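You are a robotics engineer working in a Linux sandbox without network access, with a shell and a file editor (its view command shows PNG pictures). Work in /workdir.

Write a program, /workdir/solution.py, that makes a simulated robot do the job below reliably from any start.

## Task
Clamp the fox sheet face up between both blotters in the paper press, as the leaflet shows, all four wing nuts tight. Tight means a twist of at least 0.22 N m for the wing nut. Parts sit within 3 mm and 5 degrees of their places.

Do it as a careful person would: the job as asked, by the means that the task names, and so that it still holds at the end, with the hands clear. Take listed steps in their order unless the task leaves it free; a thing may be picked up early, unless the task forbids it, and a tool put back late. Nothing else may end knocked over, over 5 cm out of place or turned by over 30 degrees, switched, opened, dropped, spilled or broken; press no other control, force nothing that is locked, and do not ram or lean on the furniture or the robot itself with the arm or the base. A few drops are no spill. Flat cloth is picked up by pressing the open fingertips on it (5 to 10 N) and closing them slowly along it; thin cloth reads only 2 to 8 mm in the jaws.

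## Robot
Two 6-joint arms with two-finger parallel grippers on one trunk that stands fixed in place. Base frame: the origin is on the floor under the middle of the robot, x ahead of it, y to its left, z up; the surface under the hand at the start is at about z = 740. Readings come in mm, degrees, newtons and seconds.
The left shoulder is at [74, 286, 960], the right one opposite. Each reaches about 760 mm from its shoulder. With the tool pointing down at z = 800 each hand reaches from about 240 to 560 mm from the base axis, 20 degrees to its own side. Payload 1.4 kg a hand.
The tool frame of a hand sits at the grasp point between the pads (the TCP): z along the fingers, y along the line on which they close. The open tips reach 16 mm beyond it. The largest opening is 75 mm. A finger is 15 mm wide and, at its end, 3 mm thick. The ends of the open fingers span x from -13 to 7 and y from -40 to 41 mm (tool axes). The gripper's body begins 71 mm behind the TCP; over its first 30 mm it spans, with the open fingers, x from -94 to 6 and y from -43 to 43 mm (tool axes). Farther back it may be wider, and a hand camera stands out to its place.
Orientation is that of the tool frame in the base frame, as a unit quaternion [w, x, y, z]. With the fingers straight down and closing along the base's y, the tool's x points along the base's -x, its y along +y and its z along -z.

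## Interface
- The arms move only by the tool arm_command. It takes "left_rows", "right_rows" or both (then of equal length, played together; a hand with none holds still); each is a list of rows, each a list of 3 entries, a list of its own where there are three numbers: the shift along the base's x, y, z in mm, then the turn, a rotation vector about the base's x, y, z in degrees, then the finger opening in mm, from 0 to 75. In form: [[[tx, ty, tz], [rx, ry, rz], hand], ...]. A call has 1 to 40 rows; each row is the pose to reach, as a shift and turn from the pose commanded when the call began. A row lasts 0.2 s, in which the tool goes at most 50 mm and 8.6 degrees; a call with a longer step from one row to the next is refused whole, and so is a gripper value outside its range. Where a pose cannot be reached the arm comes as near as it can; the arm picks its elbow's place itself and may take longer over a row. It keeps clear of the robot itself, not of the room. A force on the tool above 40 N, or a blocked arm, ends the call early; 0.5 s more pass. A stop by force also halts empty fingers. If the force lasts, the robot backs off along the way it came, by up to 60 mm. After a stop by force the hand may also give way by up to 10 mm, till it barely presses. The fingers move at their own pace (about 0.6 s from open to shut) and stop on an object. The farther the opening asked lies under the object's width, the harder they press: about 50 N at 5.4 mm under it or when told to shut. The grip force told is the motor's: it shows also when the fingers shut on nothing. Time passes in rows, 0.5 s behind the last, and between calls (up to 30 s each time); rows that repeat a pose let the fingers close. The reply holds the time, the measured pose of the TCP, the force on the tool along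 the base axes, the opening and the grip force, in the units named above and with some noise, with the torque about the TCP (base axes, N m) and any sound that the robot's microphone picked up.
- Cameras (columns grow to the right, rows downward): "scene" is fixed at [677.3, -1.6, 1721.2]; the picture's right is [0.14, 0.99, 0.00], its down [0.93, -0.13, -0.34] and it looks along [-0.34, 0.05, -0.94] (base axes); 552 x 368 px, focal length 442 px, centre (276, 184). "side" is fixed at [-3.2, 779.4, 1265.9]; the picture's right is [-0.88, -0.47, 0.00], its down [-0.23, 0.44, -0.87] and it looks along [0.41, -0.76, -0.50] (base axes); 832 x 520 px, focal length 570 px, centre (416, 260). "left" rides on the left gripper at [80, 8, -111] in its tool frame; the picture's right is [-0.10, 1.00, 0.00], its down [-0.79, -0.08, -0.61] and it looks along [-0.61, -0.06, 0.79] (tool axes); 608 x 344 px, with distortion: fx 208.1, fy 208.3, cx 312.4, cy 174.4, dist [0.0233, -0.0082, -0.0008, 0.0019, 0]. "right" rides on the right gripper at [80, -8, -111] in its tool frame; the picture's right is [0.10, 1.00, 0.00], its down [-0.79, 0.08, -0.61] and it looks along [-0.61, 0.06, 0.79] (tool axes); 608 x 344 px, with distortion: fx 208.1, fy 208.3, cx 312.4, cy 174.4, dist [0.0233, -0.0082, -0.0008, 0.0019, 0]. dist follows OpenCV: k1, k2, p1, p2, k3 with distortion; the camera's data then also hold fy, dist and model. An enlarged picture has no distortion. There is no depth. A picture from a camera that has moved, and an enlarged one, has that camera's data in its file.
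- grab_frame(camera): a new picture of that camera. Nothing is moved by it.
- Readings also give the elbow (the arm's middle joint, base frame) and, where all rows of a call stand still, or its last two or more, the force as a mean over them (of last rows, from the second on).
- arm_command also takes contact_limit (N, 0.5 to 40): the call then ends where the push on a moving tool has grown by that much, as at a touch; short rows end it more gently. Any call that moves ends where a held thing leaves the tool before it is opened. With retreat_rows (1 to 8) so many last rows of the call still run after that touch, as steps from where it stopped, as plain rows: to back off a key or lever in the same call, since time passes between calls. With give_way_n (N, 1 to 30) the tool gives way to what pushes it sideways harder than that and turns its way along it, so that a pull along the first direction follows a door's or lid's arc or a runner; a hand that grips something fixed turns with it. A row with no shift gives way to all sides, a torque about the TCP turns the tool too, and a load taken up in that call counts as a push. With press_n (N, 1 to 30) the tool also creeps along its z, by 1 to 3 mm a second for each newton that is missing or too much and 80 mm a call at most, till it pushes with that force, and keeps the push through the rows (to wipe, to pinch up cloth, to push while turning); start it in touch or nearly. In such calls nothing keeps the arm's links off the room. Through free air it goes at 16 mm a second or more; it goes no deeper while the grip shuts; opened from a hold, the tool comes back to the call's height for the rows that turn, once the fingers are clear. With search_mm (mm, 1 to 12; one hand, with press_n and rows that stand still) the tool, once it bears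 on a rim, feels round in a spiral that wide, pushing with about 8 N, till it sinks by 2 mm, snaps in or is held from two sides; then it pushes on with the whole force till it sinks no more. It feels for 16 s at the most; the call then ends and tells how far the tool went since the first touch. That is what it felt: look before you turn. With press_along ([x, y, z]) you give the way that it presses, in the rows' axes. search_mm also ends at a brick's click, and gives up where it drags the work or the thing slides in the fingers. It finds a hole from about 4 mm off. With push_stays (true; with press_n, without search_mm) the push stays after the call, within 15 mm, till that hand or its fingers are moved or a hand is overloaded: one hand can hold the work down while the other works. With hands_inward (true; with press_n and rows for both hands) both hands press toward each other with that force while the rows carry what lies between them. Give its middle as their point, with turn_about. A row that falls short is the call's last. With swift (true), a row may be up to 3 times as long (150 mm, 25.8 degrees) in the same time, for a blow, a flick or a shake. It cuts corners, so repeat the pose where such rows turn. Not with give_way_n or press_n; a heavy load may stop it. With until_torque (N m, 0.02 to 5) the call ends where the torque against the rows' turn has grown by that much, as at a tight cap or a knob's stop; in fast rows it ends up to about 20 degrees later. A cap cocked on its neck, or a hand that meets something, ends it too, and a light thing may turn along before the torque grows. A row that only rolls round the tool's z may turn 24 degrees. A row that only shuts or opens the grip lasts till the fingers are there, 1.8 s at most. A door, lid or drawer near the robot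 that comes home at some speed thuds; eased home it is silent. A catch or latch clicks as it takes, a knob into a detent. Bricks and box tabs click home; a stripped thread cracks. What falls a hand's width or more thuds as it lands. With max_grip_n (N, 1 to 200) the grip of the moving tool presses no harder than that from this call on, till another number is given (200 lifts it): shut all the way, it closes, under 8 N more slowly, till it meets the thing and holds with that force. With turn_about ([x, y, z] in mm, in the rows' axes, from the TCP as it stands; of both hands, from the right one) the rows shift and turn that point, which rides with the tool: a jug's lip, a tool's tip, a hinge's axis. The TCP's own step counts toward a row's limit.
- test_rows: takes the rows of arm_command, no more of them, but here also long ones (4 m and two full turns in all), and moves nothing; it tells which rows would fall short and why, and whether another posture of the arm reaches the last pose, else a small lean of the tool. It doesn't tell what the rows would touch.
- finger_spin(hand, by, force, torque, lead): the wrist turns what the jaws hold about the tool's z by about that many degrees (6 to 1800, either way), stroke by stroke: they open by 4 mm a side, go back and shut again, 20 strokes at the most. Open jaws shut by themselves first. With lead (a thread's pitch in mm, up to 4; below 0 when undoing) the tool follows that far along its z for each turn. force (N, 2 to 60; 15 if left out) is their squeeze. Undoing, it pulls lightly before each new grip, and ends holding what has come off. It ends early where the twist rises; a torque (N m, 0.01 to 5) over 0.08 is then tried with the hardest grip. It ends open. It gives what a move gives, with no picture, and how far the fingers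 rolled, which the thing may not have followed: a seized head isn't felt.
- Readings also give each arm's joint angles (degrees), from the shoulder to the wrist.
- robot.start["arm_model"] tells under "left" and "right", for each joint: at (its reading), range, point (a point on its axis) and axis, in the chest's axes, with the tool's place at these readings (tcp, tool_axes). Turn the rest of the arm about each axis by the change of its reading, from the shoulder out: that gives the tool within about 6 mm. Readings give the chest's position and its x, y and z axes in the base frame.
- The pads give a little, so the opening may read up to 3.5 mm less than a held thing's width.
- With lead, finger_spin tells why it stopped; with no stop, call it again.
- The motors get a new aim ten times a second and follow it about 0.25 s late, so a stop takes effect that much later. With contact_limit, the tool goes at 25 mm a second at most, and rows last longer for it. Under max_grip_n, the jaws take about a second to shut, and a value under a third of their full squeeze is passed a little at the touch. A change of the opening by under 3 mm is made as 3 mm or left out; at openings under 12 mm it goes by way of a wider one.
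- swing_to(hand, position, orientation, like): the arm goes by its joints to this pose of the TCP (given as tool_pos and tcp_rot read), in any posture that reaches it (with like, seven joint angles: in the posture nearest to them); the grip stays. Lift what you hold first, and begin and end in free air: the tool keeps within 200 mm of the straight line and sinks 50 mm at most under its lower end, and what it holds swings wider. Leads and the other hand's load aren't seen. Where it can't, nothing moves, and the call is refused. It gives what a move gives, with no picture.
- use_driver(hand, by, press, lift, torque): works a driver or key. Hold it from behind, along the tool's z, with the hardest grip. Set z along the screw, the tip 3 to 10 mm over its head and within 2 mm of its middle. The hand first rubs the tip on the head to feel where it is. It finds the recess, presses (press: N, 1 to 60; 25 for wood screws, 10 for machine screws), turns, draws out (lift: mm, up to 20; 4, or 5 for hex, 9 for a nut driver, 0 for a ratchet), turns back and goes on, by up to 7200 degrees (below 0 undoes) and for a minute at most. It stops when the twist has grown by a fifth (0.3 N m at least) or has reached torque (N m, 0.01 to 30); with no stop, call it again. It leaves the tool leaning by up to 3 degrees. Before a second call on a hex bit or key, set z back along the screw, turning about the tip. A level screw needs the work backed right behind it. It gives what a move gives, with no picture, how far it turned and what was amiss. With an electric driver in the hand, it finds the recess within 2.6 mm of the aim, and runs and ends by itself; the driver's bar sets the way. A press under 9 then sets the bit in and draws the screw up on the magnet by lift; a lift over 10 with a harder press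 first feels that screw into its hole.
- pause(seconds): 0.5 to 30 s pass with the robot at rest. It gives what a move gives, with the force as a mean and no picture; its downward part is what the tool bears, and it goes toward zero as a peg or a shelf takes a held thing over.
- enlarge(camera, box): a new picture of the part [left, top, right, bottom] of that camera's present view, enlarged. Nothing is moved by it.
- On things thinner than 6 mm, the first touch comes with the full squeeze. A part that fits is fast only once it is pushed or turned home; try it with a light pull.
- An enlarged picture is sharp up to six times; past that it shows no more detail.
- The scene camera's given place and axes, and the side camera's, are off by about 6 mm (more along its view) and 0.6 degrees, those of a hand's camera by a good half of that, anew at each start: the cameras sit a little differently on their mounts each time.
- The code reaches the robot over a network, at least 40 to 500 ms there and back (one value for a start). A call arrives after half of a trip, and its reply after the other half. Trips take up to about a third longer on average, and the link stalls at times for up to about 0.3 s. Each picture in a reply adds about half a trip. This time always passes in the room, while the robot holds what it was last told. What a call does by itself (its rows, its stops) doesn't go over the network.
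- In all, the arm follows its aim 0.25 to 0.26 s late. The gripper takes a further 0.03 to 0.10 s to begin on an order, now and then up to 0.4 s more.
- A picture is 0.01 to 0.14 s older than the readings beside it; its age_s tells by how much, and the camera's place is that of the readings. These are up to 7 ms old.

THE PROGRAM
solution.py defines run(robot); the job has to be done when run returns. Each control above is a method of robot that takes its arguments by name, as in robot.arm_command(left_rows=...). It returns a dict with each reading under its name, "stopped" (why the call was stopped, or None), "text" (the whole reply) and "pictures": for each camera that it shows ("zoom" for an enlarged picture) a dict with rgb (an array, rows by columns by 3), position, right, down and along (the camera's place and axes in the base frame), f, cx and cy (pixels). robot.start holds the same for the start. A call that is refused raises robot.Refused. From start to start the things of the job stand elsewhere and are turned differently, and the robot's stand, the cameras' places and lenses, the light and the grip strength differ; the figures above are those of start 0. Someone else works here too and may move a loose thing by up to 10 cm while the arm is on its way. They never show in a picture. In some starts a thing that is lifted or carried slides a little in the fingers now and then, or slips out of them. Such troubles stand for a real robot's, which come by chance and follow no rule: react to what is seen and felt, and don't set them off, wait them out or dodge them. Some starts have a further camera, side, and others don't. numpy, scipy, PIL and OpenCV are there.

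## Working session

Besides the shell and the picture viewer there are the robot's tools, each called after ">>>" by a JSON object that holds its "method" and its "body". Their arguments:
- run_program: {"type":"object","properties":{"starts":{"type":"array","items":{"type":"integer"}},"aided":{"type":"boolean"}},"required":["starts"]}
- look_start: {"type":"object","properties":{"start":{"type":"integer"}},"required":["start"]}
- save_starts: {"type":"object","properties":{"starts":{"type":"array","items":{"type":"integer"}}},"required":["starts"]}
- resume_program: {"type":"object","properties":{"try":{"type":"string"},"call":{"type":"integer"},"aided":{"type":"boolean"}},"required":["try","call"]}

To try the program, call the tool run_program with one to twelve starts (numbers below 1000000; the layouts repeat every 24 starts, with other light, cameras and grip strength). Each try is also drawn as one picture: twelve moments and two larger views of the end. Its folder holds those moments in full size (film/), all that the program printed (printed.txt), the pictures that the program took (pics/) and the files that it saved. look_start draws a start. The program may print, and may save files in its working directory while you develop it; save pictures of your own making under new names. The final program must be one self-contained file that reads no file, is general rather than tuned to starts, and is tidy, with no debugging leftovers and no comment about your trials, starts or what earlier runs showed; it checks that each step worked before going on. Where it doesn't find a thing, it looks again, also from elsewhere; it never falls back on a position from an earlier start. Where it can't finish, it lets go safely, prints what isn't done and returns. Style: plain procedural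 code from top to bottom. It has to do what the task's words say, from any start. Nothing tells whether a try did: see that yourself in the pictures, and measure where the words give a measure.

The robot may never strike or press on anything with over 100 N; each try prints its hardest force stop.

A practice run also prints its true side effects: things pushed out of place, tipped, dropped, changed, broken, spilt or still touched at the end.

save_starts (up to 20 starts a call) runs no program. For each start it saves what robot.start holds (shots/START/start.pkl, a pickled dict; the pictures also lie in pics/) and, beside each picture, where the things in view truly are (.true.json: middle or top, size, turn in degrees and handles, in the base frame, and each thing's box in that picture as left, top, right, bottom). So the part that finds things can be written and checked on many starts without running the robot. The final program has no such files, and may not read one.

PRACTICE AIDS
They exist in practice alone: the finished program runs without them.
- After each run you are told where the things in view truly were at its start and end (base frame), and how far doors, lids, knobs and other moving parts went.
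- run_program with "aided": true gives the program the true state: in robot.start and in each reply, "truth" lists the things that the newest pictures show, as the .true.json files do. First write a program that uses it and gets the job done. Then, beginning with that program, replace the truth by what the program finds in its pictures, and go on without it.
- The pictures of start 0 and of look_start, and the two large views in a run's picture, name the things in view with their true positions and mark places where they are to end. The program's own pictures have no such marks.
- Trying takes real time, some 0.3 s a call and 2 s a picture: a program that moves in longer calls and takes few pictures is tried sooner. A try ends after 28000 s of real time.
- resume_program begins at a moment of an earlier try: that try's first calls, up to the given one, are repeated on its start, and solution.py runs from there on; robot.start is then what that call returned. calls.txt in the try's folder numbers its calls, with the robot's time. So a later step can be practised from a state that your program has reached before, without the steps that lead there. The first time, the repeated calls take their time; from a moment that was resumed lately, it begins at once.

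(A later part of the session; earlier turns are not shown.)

```bash
cd /workdir && cat src/a_geom.py src/b_arm.py
```

```text
"""Loads the paper press: blotter, fox sheet, blotter, plate, washers, wing nuts.

Lengths are in mm and angles in degrees. A pose is a 4 x 4 matrix. The fixed camera finds
the parts; each arm is calibrated against the outline on the press base, and its hand
camera guides every grasp and every insertion.
"""
import itertools
import re
from types import SimpleNamespace

import cv2
import numpy as np
from scipy.optimize import least_squares
from scipy.spatial.transform import Rotation

X, Y, Z = np.eye(3)
FLIP = np.diag([-1.0, 1.0, -1.0])

# Heights; the board's top is taken as the datum and the arms are calibrated to it.
TABLE_Z, BOARD_Z, BASE_Z = 740.0, 748.0, 770.5

# Half sizes and other dimensions of the parts.
BOARD, TRUNK = (160.0, 395.0), (177.0, 300.0, 850.0)
PRESS = (118.0, 95.0)
OUTLINE = (85.7, 64.9)
STUDS = np.array([[98.0, 75, 0], [-98, 75, 0], [-98, -75, 0], [98, -75, 0]])
STUD_HEIGHT = 34.5
PLATE_THICK = 12.0
HANDLE, HANDLE_TOP = (50.0, 11.0), 38.0

job = SimpleNamespace()


class Trouble(Exception):
    """A step did not work."""


# ---------------------------------------------------------------- geometry

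def rot(axis, degrees):
    return cv2.Rodrigues(np.radians(degrees) * np.asarray(axis, float))[0]


def turn_of(R):
    return Rotation.from_matrix(R).as_rotvec(degrees=True)


def unit(v):
    v = np.asarray(v, float)
    return v / (np.linalg.norm(v, axis=-1, keepdims=True) + 1e-12)


def pose(R, p):
    T = np.eye(4)
    T[:3, :3], T[:3, 3] = R, p
    return T


def flat(x, y, z, yaw=0.0):
    return pose(rot(Z, yaw), [x, y, z])


def inv(T):
    return pose(T[:3, :3].T, -T[:3, :3].T @ T[:3, 3])


def apply(T, P):
    return np.asarray(P, float) @ T[:3, :3].T + T[:3, 3]


def shifted(T, d):
    return pose(T[:3, :3], T[:3, 3] + d)


def twisted(T, d):
    """T shifted by d[:3] and turned about its own origin by the rotation vector d[3:]."""
    return pose(rot(d[3:], 1) @ T[:3, :3], T[:3, 3] + d[:3])


def turned(T, point, axis, degrees):
    R = rot(axis, degrees)
    return pose(R @ T[:3, :3], point + R @ (T[:3, 3] - point))


def between(A, B):
    """The twist that takes pose A to pose B."""
    return np.r_[B[:3, 3] - A[:3, 3], turn_of(B[:3, :3] @ A[:3, :3].T)]


def heading(v):
    return np.degrees(np.arctan2(v[1], v[0]))


def wrap(degrees, period=360):
    return (degrees + period / 2) % period - period / 2


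def tilt_of(T):
    return np.degrees(np.arccos(np.clip(T[2, 2], -1, 1)))


def levelled(T, z):
    return flat(T[0, 3], T[1, 3], z, heading(T[:3, 0]))


def pointing_down(yaw=0.0, lean=0.0):
    """Fingers down, the camera behind them as seen along yaw, the tips leaning ahead."""
    return rot(Z, yaw) @ rot(Y, -lean) @ FLIP


def ramp(x, low, high):
    return np.clip((x - low) / (high - low), 0, 1)


def box_distance(T, half, P):
    d = np.abs(apply(inv(T), P)) - half
    return np.linalg.norm(np.maximum(d, 0), axis=-1) + np.minimum(d.max(-1), 0)


def box_points(half, step):
    axes = [np.linspace(-h, h, int(2 * h / step) + 2) if h > 1.5 else [0.0] for h in half]
    return np.array(list(itertools.product(*axes)))


# ---------------------------------------------------------------- arm model

JOINT_RANGE = np.array([[-148, 148], [-88, 118], [-88, 85], [-178, -2], [-88, 88], [-118, 118.0]])
UPPER_ARM, FOREARM, WRIST, HAND = 264.0, np.array([245.0, 0, 60]), 74.0, np.array([44.0, 0, 166.3])
FRICTION_BAND = np.array([0.19, 0.7, 0.45, 0.35, 0.34, 0.34])
GEAR_PLAY = 0.15
SOFTNESS = np.array([0.8, 0.8, 0.8, 5.7, 5.7, 5.7])
# Spread of the arm's errors: joint zeros, sag, place of the arm, mount of its camera.
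ERROR_SPREAD = np.array([1, 1, 2, 3, 3, 2, 0.01, 0.1, 0.3, 0.5, 0.4, 0.01,
                         15, 15, 15, 4, 4, 4, 0.4, 0.4, 0.4])


def chain(arm, q):
    """Points on the joint axes, the axes and the tool pose for joint angles q."""
    R1 = rot(Z, q[0])
    R2, R3, R4 = (R1 @ rot(Y, pitch) for pitch in np.cumsum(q[1:4]))
    R5 = R4 @ rot(X, q[4])
    R6 = R5 @ rot(Z, q[5]) @ FLIP
    steps = [arm.root, R1 @ [20, 0, 0], R2[:, 2] * UPPER_ARM, R3 @ FOREARM, -R4[:, 2] * WRIST, 0 * Z]
    points = np.cumsum(steps, axis=0)
    axes = np.array([Z, R1[:, 1], R1[:, 1], R1[:, 1], R4[:, 0], R5[:, 2]])
    return points, axes, pose(R6, points[5] + R6 @ HAND)


def forward(arm, q):
    return chain(arm, q)[2]


def levers(arm, q, point=0 * Z):
    """For each joint, how far a degree moves the point that lies at this offset from the TCP."""
    points, axes, T = chain(arm, q)
    return np.radians(np.cross(axes, T[:3, 3] + point - points))


def inverse(arm, T):
    """Joint angles for a tool pose, and how many mm the arm is short of full stretch."""
    wrist = T[:3, 3] - T[:3, :3] @ HAND - arm.root
    pan = heading(wrist)
    M = rot(Z, -pan) @ T[:3, :3] @ FLIP
    pitch, side, roll = np.degrees([np.arctan2(M[0, 2], M[2, 2]), np.arcsin(np.clip(-M[1, 2], -1, 1)),
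                                    np.arctan2(M[1, 0], M[1, 1])])
    v = rot(Z, -pan) @ wrist - [20, 0, 0] + rot(Y, pitch)[:, 2] * WRIST
    span, fore = np.hypot(v[0], v[2]), np.linalg.norm(FOREARM)
    bend = np.arccos(np.clip((span ** 2 - UPPER_ARM ** 2 - fore ** 2) / (2 * UPPER_ARM * fore), -1, 1))
    lift = np.degrees(np.arctan2(v[0], v[2]) - np.arctan2(fore * np.sin(bend), UPPER_ARM + fore * np.cos(bend)))
    elbow = np.degrees(bend - np.arctan2(FOREARM[0], FOREARM[2]))
    return np.array([pan, lift, elbow, pitch - lift - elbow, side, roll]), UPPER_ARM + fore - span


def gravity_torques(arm, q):
    points, axes, T = chain(arm, q)
    masses = [(1, 1.4, points[1:3].mean(0)), (2, 1.0, points[2:4].mean(0)), (4, 0.9, points[4]),
              (5, 0.7, points[4] + 85 * T[:3, 2])]
    torques = np.zeros(6)
    for joint, kg, centre in masses:
        torques[:joint + 1] += (np.cross(centre - points, -0.00981 * kg * Z) * axes).sum(1)[:joint + 1]
    return torques - [0, 7, 4, 0, 0, 0]


def load_torques(arm, q):
    """The joint torques from the burden, the force that is expected on the tool."""
    return np.degrees(levers(arm, q)) @ arm.burden / 1000 if arm.burden.any() else np.zeros(6)


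def joint_errors(arm, q):
    return arm.errors[:6] + arm.errors[6:12] * (gravity_torques(arm, q) + load_torques(arm, q))


def true_pose(arm, q, play=0.0):
    return shifted(forward(arm, q + joint_errors(arm, q) + play * np.eye(6)[0]), arm.errors[12:15])


def joints_for(arm, T):
    """Joint readings that truly put the tool at T, and the room left to the arm's limits."""
    q, spare = inverse(arm, shifted(T, -arm.errors[12:15]))
    q = q - joint_errors(arm, q - arm.errors[:6])
    room = np.minimum(q - JOINT_RANGE[:, 0], JOINT_RANGE[:, 1] - q).min() - 1.5
    return q, min(room, spare - 3, (q[2] + 64) / 2)


def tool_pose(arm):
    return true_pose(arm, arm.q, arm.play)


def camera_mount(arm):
    return twisted(arm.mount, arm.errors[15:])


def read_pose(reading, name):
    w, x, y, z = reading[name + "_tcp_rot"]
    return pose(Rotation.from_quat([x, y, z, w]).as_matrix(), reading[name + "_tool_pos"])


def read_joints(arm, reading):
    """The joint angles, from their own readings and the finer one of the tool's position."""
    signs = [-arm.side, 1, 1, 1, arm.side, arm.side]
    q = (np.delete(reading[arm.name + "_joint angles"], 2) - [0, 0, 90, 90, 90, 0]) * signs
    L = levers(arm, q)
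    return q + L @ np.linalg.solve(L.T @ L + 4 * np.eye(3), reading[arm.name + "_tool_pos"] - forward(arm, q)[:3, 3])


def make_arm(name):
    start = job.robot.start
    first_axis = start["arm_model"][name]["point"][0]
    T = read_pose(start, name)
    arm = SimpleNamespace(name=name, side=1 if name == "left" else -1, command=T, errors=np.zeros(21),
                          root=np.add(start["chest position"], [first_axis[0], first_axis[1], 0]),
                          mount=inv(T) @ camera_pose(start["pictures"][name]), play=0.0,
                          opening=75.0, held=None, hold=None, load=None, burden=0 * Z, sag=np.zeros(6),
                          adrift=False, calibrated=False)
    arm.q = read_joints(arm, start)
    return arm


def note(reply):
    """Takes over the readings of a reply."""
    for arm in job.arms:
        if arm.name + "_tool_pos" in reply:
            q = read_joints(arm, reply)
            arm.play = np.clip(arm.play - (q[0] - arm.q[0]), -GEAR_PLAY, GEAR_PLAY)
            arm.q, arm.angles = q, list(reply[arm.name + "_joint angles"])
            arm.gap = reply[arm.name + "_finger_gap"]
            arm.force = np.array(reply.get(arm.name + "_mean force", reply[arm.name + "_wrist_force"]))
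            arm.torque = np.array(reply[arm.name + "_wrist_torque"])
    return reply


# ---------------------------------------------------------------- clearance

def hand_balls(opening):
    """Balls (x, y, z, radius) that fill the hand, in tool axes."""
    finger = [(4, 1.5, 14, 2), (-3, 1.5, 14, 2), (3, 2.5, 5, 3), (-11, 2.5, 4, 3), (2, 3.5, -6, 4),
              (-19, 3.5, -6, 4), (0, 6, -20, 6), (-16, 6, -20, 6), (-32, 5, -20, 6), (-4, 10, -38, 10),
              (-26, 10, -38, 10), (-48, 9, -40, 9), (-6, 16, -57, 12), (-34, 16, -57, 12),
              (-62, 16, -57, 12), (-86, 16, -57, 11)]
    balls = [(x, s * (y + opening / 2), z, r) for x, y, z, r in finger for s in (1, -1)]
    balls += [(x, y, -78, 12) for x in (-5, -32, -60, -86) for y in (-32, 0, 32)]
    balls += [(-44, 0, z, 31) for z in (-105, -135)] + [(-44, 0, -170, 40), (-84, 0, -100, 16)]
    balls += [(x, 0, -124, 10) for x in (10, 35, 60)] + [(87, 0, -121, 20)]
    return np.array(balls, float)


def tool_balls(T, opening, load=None):
    balls = hand_balls(opening)
    if load is not None:
        balls = np.vstack([balls, load])
    return np.c_[apply(T, balls[:, :3]), balls[:, 3]]


def arm_balls(arm, q, opening, load=None):
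    points, axes, T = chain(arm, q + arm.errors[:6])
    links = [points[2] + f * (points[3] - points[2]) for f in (0, 0.25, 0.5, 0.75, 1)]
    links += [points[4] + 45 * axes[4], points[1:3].mean(0)]
    balls = np.vstack([np.c_[links, np.full(len(links), 42.0)], tool_balls(T, opening, load)])
    return balls + np.r_[arm.errors[12:15], 0]


def clearances(balls, skip=()):
    """For each thing of the room, the least distance to it from the balls."""
    return np.array([(box_distance(T, half, balls[..., :3]) - balls[..., 3]).min(-1)
                     for name, (T, half) in obstacles().items() if not name.startswith(tuple(skip))])


def clearance(balls, skip=()):
    return clearances(balls, skip).min()


def arms_apart(arm, balls):
    other = job.arms[arm is job.arms[0]]
    theirs = arm_balls(other, other.q, other.opening, other.load)[::2]
    ours = balls.reshape(-1, 4)[::3]
    return (np.linalg.norm(ours[:, None, :3] - theirs[:, :3], axis=2) - ours[:, 3:] - theirs[:, 3]).min()


def posture_ok(arm, T, opening, margin, skip=(), load=None):
    q, room = joints_for(arm, T)
    return room > 0 and clearance(arm_balls(arm, q, opening, load), skip) > margin


def leg_clear(arm, qa, qb, margin):
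    """Whether the joints can go straight from qa to qb; less room is asked to things close to the ends."""
    for degrees in (12, 1.5):
        steps = int(np.abs((qb - qa) * [1.5, 1.5, 1.2, 1, 1, 0.6]).max() / degrees) + 2
        balls = np.array([arm_balls(arm, q, arm.opening, arm.load) for q in np.linspace(qa, qb, steps)])
        room = clearances(balls)
        if (room.min(1) < np.minimum(margin, room[:, [0, -1]].min(1) - 1)).any() or arms_apart(arm, balls) < 25:
            return False
    return True


def plan(arm, goal, margin=22):
    """Joint waypoints from the present posture to the goal that keep clear of the room."""
    def raised(q, height, back):
        T = true_pose(arm, q)
        inward = unit((arm.root - T[:3, 3]) * [1, 1, 0])
        high = joints_for(arm, shifted(T, height * Z + back * inward))[0]
        return np.clip(high, JOINT_RANGE[:, 0] + [4, 4, 26, 4, 4, 4], JOINT_RANGE[:, 1] - 4)

    lifts = [(0, 0), (35, 0), (80, 10), (140, 30), (210, 60)]
    pairs = sorted(itertools.product(lifts, lifts), key=lambda p: p[0][0] + p[1][0])
    routes = [[raised(arm.q, *a)] * (a[0] > 0) + [raised(goal, *b)] * (b[0] > 0) for a, b in pairs]
    for a, b in pairs:
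        first, last = raised(arm.q, *a), raised(goal, *b)
        for folded in ([5, -5, -85], [-10, 0, -75]):
            middle = (first + last) / 2
            middle[1:4] = folded
            routes.append([first, middle, last])
    known = {}
    ends = clearances(np.array([arm_balls(arm, q, arm.opening, arm.load) for q in (arm.q, goal)]))
    for route in routes:
        points = [arm.q] + route + [goal]
        room = clearances(np.array([arm_balls(arm, q, arm.opening, arm.load) for q in points]))
        if (room.min(1) < np.minimum(margin, ends.min(1) - 1)).any():
            continue
        for qa, qb in zip(points, points[1:]):
            key = (qa.tobytes(), qb.tobytes())
            if key not in known:
                known[key] = leg_clear(arm, qa, qb, margin)
            if not known[key]:
                break
        else:
            return points[1:]
    if margin > 8:
        return plan(arm, goal, margin / 2)
    raise Trouble("no clear way for the %s arm" % arm.name)


# ---------------------------------------------------------------- motion

def send(arm, commands, opening=None, **options):
    """Plays commanded tool poses as rows and returns the last reply."""
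    if opening is not None:
        arm.opening = float(np.clip(opening, 0, 75))
    for first in range(0, len(commands), 40):
        part = commands[first:first + 40]
        steps = [between(arm.command, T) for T in part]
        rows = [[d[:3].tolist(), d[3:].tolist(), arm.opening] for d in steps]
        reply = note(job.robot.arm_command(**{arm.name + "_rows": rows}, **options))
        record(arm, [arm.command] + part, options)  # DEV
        arm.command = part[-1]
        if reply["stopped"]:
            arm.command, arm.adrift = forward(arm, arm.q), True
            break
        short = re.search(r"out of reach.*?row (\d+)", reply["text"])
        if short:
            arm.command, arm.adrift = part[min(int(short[1]), len(part)) - 1], True
            break
    return reply


def joint_rows(arm, waypoints, speed, start=None):
    """Commanded poses along joint waypoints at up to speed mm a row, eased at both ends."""
    points = [inverse(arm, arm.command)[0] if start is None else start] + list(waypoints)
    fine = [points[0]]
    for qa, qb in zip(points, points[1:]):
        count = int(np.abs(qb - qa).max() / 2) + 1
        fine += [qa + (qb - qa) * (i + 1) / count for i in range(count)]
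    poses = [forward(arm, q) for q in fine]
    steps = np.array([between(A, B) for A, B in zip(poses, poses[1:])])
    cost = np.maximum(np.linalg.norm(steps[:, :3], axis=1) / speed,
                      np.linalg.norm(steps[:, 3:], axis=1) / min(8.0, speed / 3))
    along = np.r_[0, np.cumsum(cost + 1e-9)]
    count = int(along[-1]) + 1
    pace = np.r_[0.5, np.ones(count - 1), 0.5] if count > 2 else np.ones(count)
    marks = np.cumsum(pace) / pace.sum() * along[-1]
    return [forward(arm, np.array([np.interp(m, along, joint) for joint in np.transpose(fine)])) for m in marks]


def against_friction(arm, goal, start):
    """The joint command that ends at the goal readings although the joints drag."""
    command = goal + arm.sag + FRICTION_BAND * np.clip((goal - start) / 0.12, -1, 1) - SOFTNESS * load_torques(arm, goal)
    return np.clip(command, JOINT_RANGE[:, 0] + 0.3, JOINT_RANGE[:, 1] - 0.3)


def goal_joints(arm, T):
    q, room = joints_for(arm, T)
    if room < -30:
        raise Trouble("out of the %s arm's reach" % arm.name)
    q[0] -= np.clip(arm.play - 3 * (q[0] - arm.play - arm.q[0]), -GEAR_PLAY, GEAR_PLAY)
    return q


def checked(reply):
    if reply["stopped"]:
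        raise Trouble("the arm was stopped: " + reply["stopped"])
    return reply


def regain(arm):
    """Sets the commanded pose anew, in free air: it drifts over many calls, and is lost where one ends early."""
    T = forward(arm, against_friction(arm, arm.q, arm.q))
    x, y, z, w = Rotation.from_matrix(T[:3, :3]).as_quat()
    try:
        note(job.robot.swing_to(hand=arm.name, position=T[:3, 3].tolist(), orientation=[w, x, y, z], like=arm.angles))
    except job.robot.Refused as refusal:  # DEV
        return log("REGAIN refused", refusal)  # DEV
    except job.robot.Refused:
        return
    log("regain", arm.name, arm.adrift, between(T, forward(arm, arm.q)))  # DEV
    arm.command, arm.adrift = T, False


def travel_joints(arm, goal, speed=46):
    """Goes to a posture in free air by a clear way, slowing down at its corners."""
    regain(arm)
    route, rows = plan(arm, goal), []
    route = [against_friction(arm, end, start) for start, end in zip([arm.q] + route, route)]
    for start, end in zip([None] + route, route):
        rows += joint_rows(arm, [end], speed, start)
    return checked(send(arm, rows))


def travel(arm, T, opening=None, speed=46):
    """Takes the tool to a pose in free air, with the other arm folded away."""
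    if opening is not None and abs(opening - arm.opening) > 2:
        arm.opening = opening
    park(job.arms[arm is job.arms[0]])
    return travel_joints(arm, goal_joints(arm, T), speed)


def glide_route(arm, poses):
    """Joint commands that take the tool along straight lines through the poses."""
    route, here, q = [], tool_pose(arm), arm.q
    for T in poses:
        d = between(here, T)
        count = int(max(np.linalg.norm(d[:3]) / 8, np.linalg.norm(d[3:]) / 4)) + 1
        for i in range(count):
            goal = goal_joints(arm, twisted(here, d * (i + 1) / count))
            route.append(against_friction(arm, goal, q))
            q = goal
        here = T
    return route


def glide(arm, *poses, opening=None, speed=20, **options):
    return send(arm, joint_rows(arm, glide_route(arm, poses), speed), opening, **options)


def wrist_step(arm, shift):
    """The change of the wrist's joints that shifts the tool so in the level."""
    L = levers(arm, arm.q + arm.errors[:6], 10 * tool_pose(arm)[:3, 2])[3:5, :2]
    return np.r_[0, 0, 0, np.linalg.solve(L @ L.T + 0.3 * np.eye(2), L @ shift), 0]


def settle(arm, T, within=0.8, tries=6):
    """Corrects the command until the readings put the tool at T; the wrist takes up the last bit."""
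    for _ in range(tries):
        if arm.adrift:
            regain(arm)
        off = between(tool_pose(arm), T)
        aside, close = np.hypot(*off[:2]), abs(off[2]) < 1 + within and np.linalg.norm(off[3:]) < 1.4
        if close and aside < within:
            return
        goal = goal_joints(arm, T)
        if close and aside < 3:
            goal = arm.q + wrist_step(arm, off[:2])
        moving = np.abs(goal - arm.q) > 0.05
        command = np.where(moving, against_friction(arm, goal, arm.q), inverse(arm, arm.command)[0])
        checked(send(arm, joint_rows(arm, [command], 20)))
        limit = 0.4 + np.linalg.norm(arm.burden) / 3
        arm.sag = np.clip(arm.sag + 0.3 * (goal - arm.q) * moving, -limit, limit)
    log("settle gave up", between(tool_pose(arm), T))  # DEV


def trim(arm, miss):
    """Takes up with the wrist alone the level miss that the function tells; the other joints rest in their friction."""
    leads, each = np.outer([0, 0.3, -0.3], np.ones(6)), np.arange(6)
    for _ in range(8):
        log("trim", miss())  # DEV
        step = -wrist_step(arm, miss())
        way = (np.sign(step) * (np.abs(step) > [1, 1, 1, 0.11, 0.14, 1])).astype(int)
        if not way.any():
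            return
        goal = arm.q + step * np.abs(way)
        checked(send(arm, [forward(arm, goal + leads[way, each] - SOFTNESS * load_torques(arm, goal))] * 2))
        leads[way, each] += 0.7 * (goal - arm.q) * np.abs(way)


def dip(arm, depth):
    """Lowers the tool by the shoulder alone, which keeps it on a known arc however the joints stick."""
    turn = FRICTION_BAND[1] - depth / levers(arm, arm.q + arm.errors[:6])[1, 2]
    rest = arm.q - SOFTNESS * load_torques(arm, arm.q)
    return checked(send(arm, [forward(arm, rest + np.eye(6)[1] * a) for a in np.linspace(0, turn, int(depth / 2.5) + 3)]))


def dip_way(arm):
    """How the tool moves for each mm that it dips."""
    way = levers(arm, arm.q + arm.errors[:6])[1]
    return -way / way[2]


def fingers(arm, opening, force=200):
    """Opens or shuts the fingers and returns the gap."""
    send(arm, [arm.command], opening, max_grip_n=force)
    return arm.gap


def park(arm):
    """Folds the arm away to its own side, out of the fixed camera's view of the board."""
    goal = np.array([85 * arm.side, -5, 5, -20, 0, 0.0])
    if np.abs(goal - arm.q).max() > 5:
        travel_joints(arm, goal)
```

```bash
cd /workdir && cat src/c_vis.py src/d_shapes.py
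```

```text
# ---------------------------------------------------------------- pictures

def camera_pose(picture):
    axes = np.c_[picture["right"], picture["down"], picture["along"]]
    return pose(Rotation.from_matrix(axes).as_matrix(), picture["position"])


def make_view(picture, T):
    return SimpleNamespace(image=picture["rgb"].astype("f4"), T=T, f=picture["f"],
                           centre=np.array([picture["cx"], picture["cy"]]), screens=[])


def project(view, P):
    Q = (np.asarray(P, float) - view.T[:3, 3]) @ view.T[:3, :3]
    return Q[..., :2] / np.maximum(Q[..., 2:], 1) * view.f + view.centre


def back_project(view, pixels, z):
    """Where the rays through the pixels meet the level z."""
    xy = (np.asarray(pixels, float) - view.centre) / view.f
    rays = np.concatenate([xy, np.ones_like(xy[..., :1])], -1) @ view.T[:3, :3].T
    return view.T[:3, 3] + rays * (z - view.T[2, 3]) / rays[..., 2:]


def sample(image, pixels):
    grid = (pixels.reshape(len(pixels), -1, 2) - 0.5).astype("f4")
    values = cv2.remap(image, grid, None, cv2.INTER_LINEAR, borderMode=cv2.BORDER_REPLICATE)
    return values.reshape(pixels.shape[:-1] + image.shape[2:])


def enlarged(camera, T, points, pad):
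    """An enlarged picture, from a camera at pose T, that holds the points and pad mm round them."""
    whole = make_view(job.robot.start["pictures"][camera], T)
    size = np.array(whole.image.shape[1::-1], float)
    points = np.reshape(points, (-1, 3))
    pixels = project(whole, points)
    border = pad * whole.f / max(60, apply(inv(T), points)[:, 2].mean())
    low, high = np.clip(pixels.min(0) - border, 0, size), np.clip(pixels.max(0) + border, 0, size)
    half = size / 2 * np.clip(((high - low) / size).max(), 1 / 6, 0.97)
    middle = np.clip((low + high) / 2, half, size - half)
    box = [int(round(v)) for v in np.r_[middle - half, middle + half]]
    return make_view(job.robot.enlarge(camera=camera, box=box)["pictures"]["zoom"], T)


def finger_bodies(arm):
    rim = np.array([[7, 0, 17], [-6, 0, 17], [7, 4, 17], [-6, 4, 17], [7, 17, -30], [7, 0, -30],
                    [-48, 0, -30], [-48, 8, -30]]) + arm.gap / 2 * Y
    return [apply(tool_pose(arm), rim * [1, side, 1]) for side in (1, -1)]


def arm_bodies(arm, q):
    """Convex bodies round the gripper, its camera and the forearm."""
    T, joints = true_pose(arm, q), chain(arm, q + arm.errors[:6])[0] + arm.errors[12:15]
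    return [apply(T, block((52, 45), -200, -30) - 45 * X), apply(T, block((55, 20), -142, -100) + 55 * X),
            (joints[2:5, None] + 36 * np.vstack([np.eye(3), -np.eye(3)])).reshape(-1, 3)]


def scene_view(points, pad):
    view = enlarged("scene", job.scene_pose, points, pad)
    for arm in job.arms:
        view.screens += finger_bodies(arm) + arm_bodies(arm, arm.q)
    return view


def hand_view(arm, points, pad):
    view = enlarged(arm.name, tool_pose(arm) @ camera_mount(arm), points, pad)
    view.screens = finger_bodies(arm)
    return view


def in_sight(view, P, border=3):
    pixels = project(view, P)
    return ((pixels > border) & (pixels < np.array(view.image.shape[1::-1]) - border)).all(-1)


# ---------------------------------------------------------------- colours

def tints(colour):
    """Logarithms of red over green, blue over green, and green."""
    logs = np.log(colour + 4)
    return logs[..., 0] - logs[..., 1], logs[..., 2] - logs[..., 1], logs[..., 1]


def woody(colour):
    red, blue, _ = tints(colour)
    return ramp(red - blue, 0.10, 0.22) * ramp(red, 0.0, 0.06)


def brassy(colour):
    red, blue, _ = tints(colour)
    return ramp(-blue, 0.12, 0.35) * ramp(-blue - 1.5 * red, -0.05, 0.12)


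def bluish(colour):
    red, blue, _ = tints(colour)
    return ramp(blue - red, 0.2, 0.32) * ramp(blue, 0.04, 0.1)


def steely(colour):
    return ramp(colour[..., 2] / (colour[..., 0] + 10), 0.6, 0.85) * ramp(colour[..., 2], 40, 90)


def greenness(colour):
    red, blue, _ = tints(colour)
    return -red - blue / 2


def darkness(colour):
    return (5.5 - tints(colour)[2]) * (1 - woody(colour) / 4)


def contrast(a, b):
    return np.abs(a - b).sum(-1) / (a + b + 20).sum(-1)


# An edge rule rates the colours just inside, on and just outside a supposed edge.

def dark_line(inside, on, outside):
    sides = np.minimum(inside[..., 1], outside[..., 1])
    return np.clip((sides - on[..., 1]) / (sides + 10), 0, 1) * np.maximum(woody(inside), woody(outside))


def any_edge(inside, on, outside):
    return contrast(inside, outside)


def dark_inside(inside, on, outside):
    return np.maximum((outside - inside).sum(-1), 0) / (inside + outside + 20).sum(-1)


def grey_inside(inside, on, outside):
    less_green = (greenness(outside) - greenness(inside) - 0.04) * ramp(outside[..., 1], 15, 40) * (1 - woody(inside))
    return np.maximum(dark_inside(inside, on, outside), less_green / 2)


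def green_inside(inside, on, outside):
    return contrast(inside, outside) * ramp(greenness(inside) - greenness(outside), 0, 0.08) * (1 - woody(outside))


def bluer(a, b):
    (red, blue, _), (other_red, other_blue, _) = tints(a), tints(b)
    return ramp(blue - red - other_blue + other_red, 0.05, 0.18) * ramp(blue - red, 0, 0.12)


def blue_inside(inside, on, outside):
    return contrast(inside, outside) * np.maximum(bluish(inside), bluer(inside, outside))


def blue_outside(inside, on, outside):
    return contrast(inside, outside) * bluer(outside, inside)


def shaded_outside(inside, on, outside):
    (red, blue, green), (other_red, other_blue, other_green) = tints(inside), tints(outside)
    step = green - np.minimum(other_green, tints(on)[2])
    return step * (1 - ramp(np.abs(blue - red - other_blue + other_red), 0.08, 0.16))


def wood_inside(inside, on, outside):
    return contrast(inside, outside) * woody(inside)


def wood_outside(inside, on, outside):
    return contrast(inside, outside) * woody(outside)


def brass_inside(inside, on, outside):
    return contrast(inside, outside) * np.maximum(brassy(inside) - 0.7 * brassy(outside), 0)


# ---------------------------------------------------------------- shapes

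def corners(half, z=0.0):
    a, b = half[:2]
    return np.array([[a, b, z], [-a, b, z], [-a, -b, z], [a, -b, z]], float)


def along_sides(points, count, closed=True):
    """Points on the sides of a polygon and the directions of these sides."""
    starts, ends = (points, np.roll(points, -1, 0)) if closed else (points[:-1], points[1:])
    share = ((np.arange(count) + 0.5) / count)[:, None]
    P = starts[:, None] + (ends - starts)[:, None] * share
    return P.reshape(-1, 3), np.repeat(unit(ends - starts), count, 0)


def circle(centre, radius, count):
    angles = np.arange(count) * 2 * np.pi / count
    outward = np.c_[np.cos(angles), np.sin(angles), 0 * angles]
    return centre + radius * outward, np.cross(Z, outward)


def cylinder(radius, low, high):
    return np.vstack([circle(z * Z, radius, 32)[0] for z in (low, high)])


def block(half, low, high):
    return np.vstack([corners(half, low), corners(half, high)])


def picture_plane(eye, P, middle):
    """P as seen from the eye, in mm across the line of sight to the middle; anticlockwise stays so."""
    back = unit(eye - middle)
    across = unit(np.cross([0.6, 0.8, 0] if abs(back[2]) > 0.7 else Z, back))
    Q = (P - eye) @ np.c_[across, np.cross(back, across), back]
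    return Q[:, :2] * np.linalg.norm(eye - middle) / np.maximum(-Q[:, 2:], 1)


def rim_of(points):
    return cv2.convexHull(points.astype("f4"), returnPoints=False)[:, 0]


def uncovered(eye, P, parts, margin):
    """Which of the points lie outside the outlines of the convex parts."""
    free, spots = np.ones(len(P), bool), picture_plane(eye, P, P.mean(0))
    for part in parts:
        rim = picture_plane(eye, part, P.mean(0))
        rim = rim[rim_of(rim)]
        side = unit(np.roll(rim, -1, 0) - rim)
        free &= ((spots[:, None] - rim) * np.c_[side[:, 1], -side[:, 0]]).sum(2).max(1) > margin
    return free


def silhouette(eye, parts, step):
    """Points and directions on the outline of a body made of convex parts."""
    points, directions = [], []
    for i, part in enumerate(parts):
        rim = part[rim_of(picture_plane(eye, part, part.mean(0)))]
        sides = np.roll(rim, -1, 0) - rim
        ends = np.cumsum(np.linalg.norm(sides, axis=1))
        marks = np.arange(step / 2, ends[-1], step)
        side = np.searchsorted(ends, marks)
        D = unit(sides[side])
        P = rim[side] + sides[side] - D * (ends[side] - marks)[:, None]
        free = uncovered(eye, P, parts[:i] + parts[i + 1:], step / 3)
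        points.append(P[free])
        directions.append(D[free])
    return np.vstack(points), np.vstack(directions)


def make_kind(body, likeness, rule, step, marks=()):
    """A kind of part: convex pieces, the look of its outline, and edges marked on its top."""
    points = np.vstack(body)
    return SimpleNamespace(body=body, likeness=likeness, rule=rule, step=step, marks=marks,
                           middle=(points.max(0) + points.min(0)) / 2, half=np.ptp(points, axis=0) / 2)


WING = np.array([[x, y, z] for y in (-1.8, 1.8) for x, z in
                 ((5.9, 2.3), (13.2, 4.4), (19.8, 12.6), (17.3, 20.2), (11.6, 20.2), (6.1, 10.1))])
NUT = make_kind([cylinder(7.9, 0, 10.3), WING, WING * [-1, 1, 1]], brassy, brass_inside, 1.2,
                [circle(10.3 * Z, 4.35, 20) + (dark_inside,)])
WASHER = make_kind([cylinder(11, -4, 4)], darkness, grey_inside, 1.5, [circle(4 * Z, 4.4, 20) + (any_edge,)])
PLATE = make_kind([block(PRESS, 0, PLATE_THICK), block(HANDLE, PLATE_THICK, HANDLE_TOP)], woody, any_edge, 8,
                  [circle(stud + PLATE_THICK * Z, 5, 12) + (dark_inside,) for stud in STUDS])
BASE = make_kind([block(PRESS, -17, 0)], woody, None, 8, [along_sides(corners(OUTLINE), 30) + (dark_line,)])
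BLOTTER = make_kind([block((83, 62), -1, 1)], bluish, blue_inside, 5)
FOX = make_kind([block((74, 52.5), -0.3, 0.3)], None, any_edge, 5)


def edges_of(kind, eye):
    """The edges (points, directions, rule) that a part shows to an eye given in its own axes."""
    edges = [silhouette(eye, kind.body, kind.step) + (kind.rule,)] if kind.rule else []
    for P, D, rule in kind.marks:
        if unit(eye - P[0])[2] > 0.3:
            free = uncovered(eye, P, kind.body[1:], kind.step / 3)
            edges.append((P[free], D[free], rule))
    return edges


# ---------------------------------------------------------------- fitting shapes to pictures

def outward(view, T, P, D):
    """The pixels of the points P, which run anticlockwise along D as seen, and their outward normals."""
    pixels = project(view, apply(T, P))
    tangent = unit(project(view, apply(T, P + 0.1 * D)) - pixels)
    return pixels, np.c_[-tangent[:, 1], tangent[:, 0]]


def find_edges(view, T, P, D, rule, span):
    """Seeks edges up to span pixels across the projected points: their places, normals and strengths."""
    pixels, normal = outward(view, T, P, D)
    steps = np.arange(-int(2 * span) - 5, int(2 * span) + 6) / 2
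    spots = (pixels[:, None, None] + steps[:, None, None] * normal[:, None, None]
             + np.array([[-1.5], [0], [1.5]]) * (normal[:, ::-1] * [1, -1])[:, None, None])
    profile = sample(view.image, spots).mean(2)
    score, steps = rule(profile[:, :-8], profile[:, 4:-4], profile[:, 8:]), steps[4:-4]
    peaks = score[:, 1:-1] * (score[:, 1:-1] >= np.maximum(score[:, :-2], score[:, 2:]))
    best, each = np.argmax(peaks * (1 - 0.6 * (steps[1:-1] / span) ** 2), 1), np.arange(len(P))
    a, b, c = (score[each, best + i] for i in range(3))
    offset = steps[best + 1] + 0.25 * np.clip((a - c) / (a - 2 * b + c - 1e-9), -1, 1)
    if rule is not dark_line:
        across = profile[each[:, None], best[:, None] + np.arange(11)]
        change = across[:, -1:] - across[:, :1]
        mix = ((across - across[:, :1]) * change).sum(2) / ((change ** 2).sum(2) + 1)
        offset = steps[best + 1] + (5.5 - np.clip(mix, 0, 1).sum(1)) / 2
    return pixels + offset[:, None] * normal, normal, ramp(peaks[each, best], 0.025, 0.1)


def fit(view, T, shape, spread, spans, prior=None):
    """Moves the pose T until the shape's edges lie on those in the view.

    The shape is a kind of part or a list of edges; spread tells how far the pose may leave
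    the prior. Returns the pose and the share of the visible edge points that were found.
    """
    prior, stiffness = T if prior is None else prior, 1 / np.square(spread)
    for span in spans:
        seen, total = [], 0
        for P, D, rule in shape if isinstance(shape, list) else edges_of(shape, apply(inv(T), view.T[:3, 3])):
            total += len(P)
            if len(P):
                shown = in_sight(view, apply(T, P)) & uncovered(view.T[:3, 3], apply(T, P), view.screens, 0.5)
                if shown.any():
                    seen.append((P[shown],) + find_edges(view, T, P[shown], D[shown], rule, span))
        if not seen:
            return T, 0.0
        P, spots, normal, strength = (np.concatenate(column) for column in zip(*seen))

        def misses(U):
            return ((project(view, apply(U, P)) - spots) * normal).sum(1)

        for step in range(6):
            miss = misses(T)
            J = np.array([misses(twisted(T, 0.01 * e)) - miss for e in np.eye(6)]).T / 0.01
            scale = max(0.8, 0.7 * span * 0.6 ** step)
            weight = strength / (1 + (miss / scale) ** 2) ** 2 / max(1, scale) ** 2
            T = twisted(T, -np.linalg.solve(J.T @ (J * weight[:, None]) + np.diag(stiffness),
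                                            J.T @ (weight * miss) + between(prior, T) * stiffness))
    slack = max(1.5, 0.25 * pixels_per_mm(view, T))
    job.last_fit = view, spots, strength, strength * (np.abs(misses(T)) < slack)  # DEV
    return T, float(np.sum(strength * (np.abs(misses(T)) < slack)) / max(len(P), 0.4 * total))


def pixels_per_mm(view, T):
    return view.f / max(50, apply(inv(view.T), T[:3, 3])[2])


def best_overlaps(view, kind, guesses, reach):
    """The guesses, each moved level by up to reach mm to where it covers the most likeness; best first."""
    scale = pixels_per_mm(view, guesses[0])
    step = max(1.0, reach * scale / 15)
    shifts = np.stack(np.meshgrid(*[np.arange(-15, 16) * step] * 2), -1).reshape(-1, 1, 2)
    likeness = cv2.GaussianBlur(kind.likeness(view.image).astype("f4"), (0, 0), 0.6 * step)
    depth, rated = max(1.3 * step, kind.step * scale * 0.7), []
    for T in guesses:
        pixels, normal = outward(view, T, *silhouette(apply(inv(T), view.T[:3, 3]), kind.body, 2 * kind.step))
        inner, outer = (sample(likeness, pixels + side * depth * normal + shifts) for side in (-1, 1))
        score = np.clip(inner - outer, -0.4, 0.4).mean(1)
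        spot = project(view, T[:3, 3]) + shifts[score.argmax(), 0]
        rated.append((score.max(), pose(T[:3, :3], back_project(view, spot, T[2, 3]))))
    return [T for score, T in sorted(rated, key=lambda r: -r[0])]


def best_fit(view, kind, guesses, reach, spread, enough=0.85):
    """The best of the fits that begin at the guesses and seek edges up to reach mm away."""
    first = max(4, min(22, reach * pixels_per_mm(view, guesses[0])))
    spans = [first, 0.6 * first + 1, 0.3 * first + 1.5, 3, 2]
    best = (guesses[0], -1.0)
    for T in guesses:
        best = max(best, fit(view, T, kind, spread, spans), key=lambda result: result[1])
        if best[1] > enough:
            break
    fit(view, best[0], kind, spread, [2])  # DEV
    return best


def locate(view, kind, guesses, reach, spread, tries=3):
    """The pose of a part that lies within reach mm of one of the guesses, and how well it fits."""
    return best_fit(view, kind, best_overlaps(view, kind, guesses, reach)[:tries], 1 + reach / 6, spread)


def nudged(T):
    return [T @ flat(x, y, 0) for x, y in ((0, 0), (4, 0), (-4, 0), (0, 4), (0, -4))]


def swivelled(T, angles):
    return [pose(rot(Z, a) @ T[:3, :3], T[:3, 3]) for a in angles]
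```

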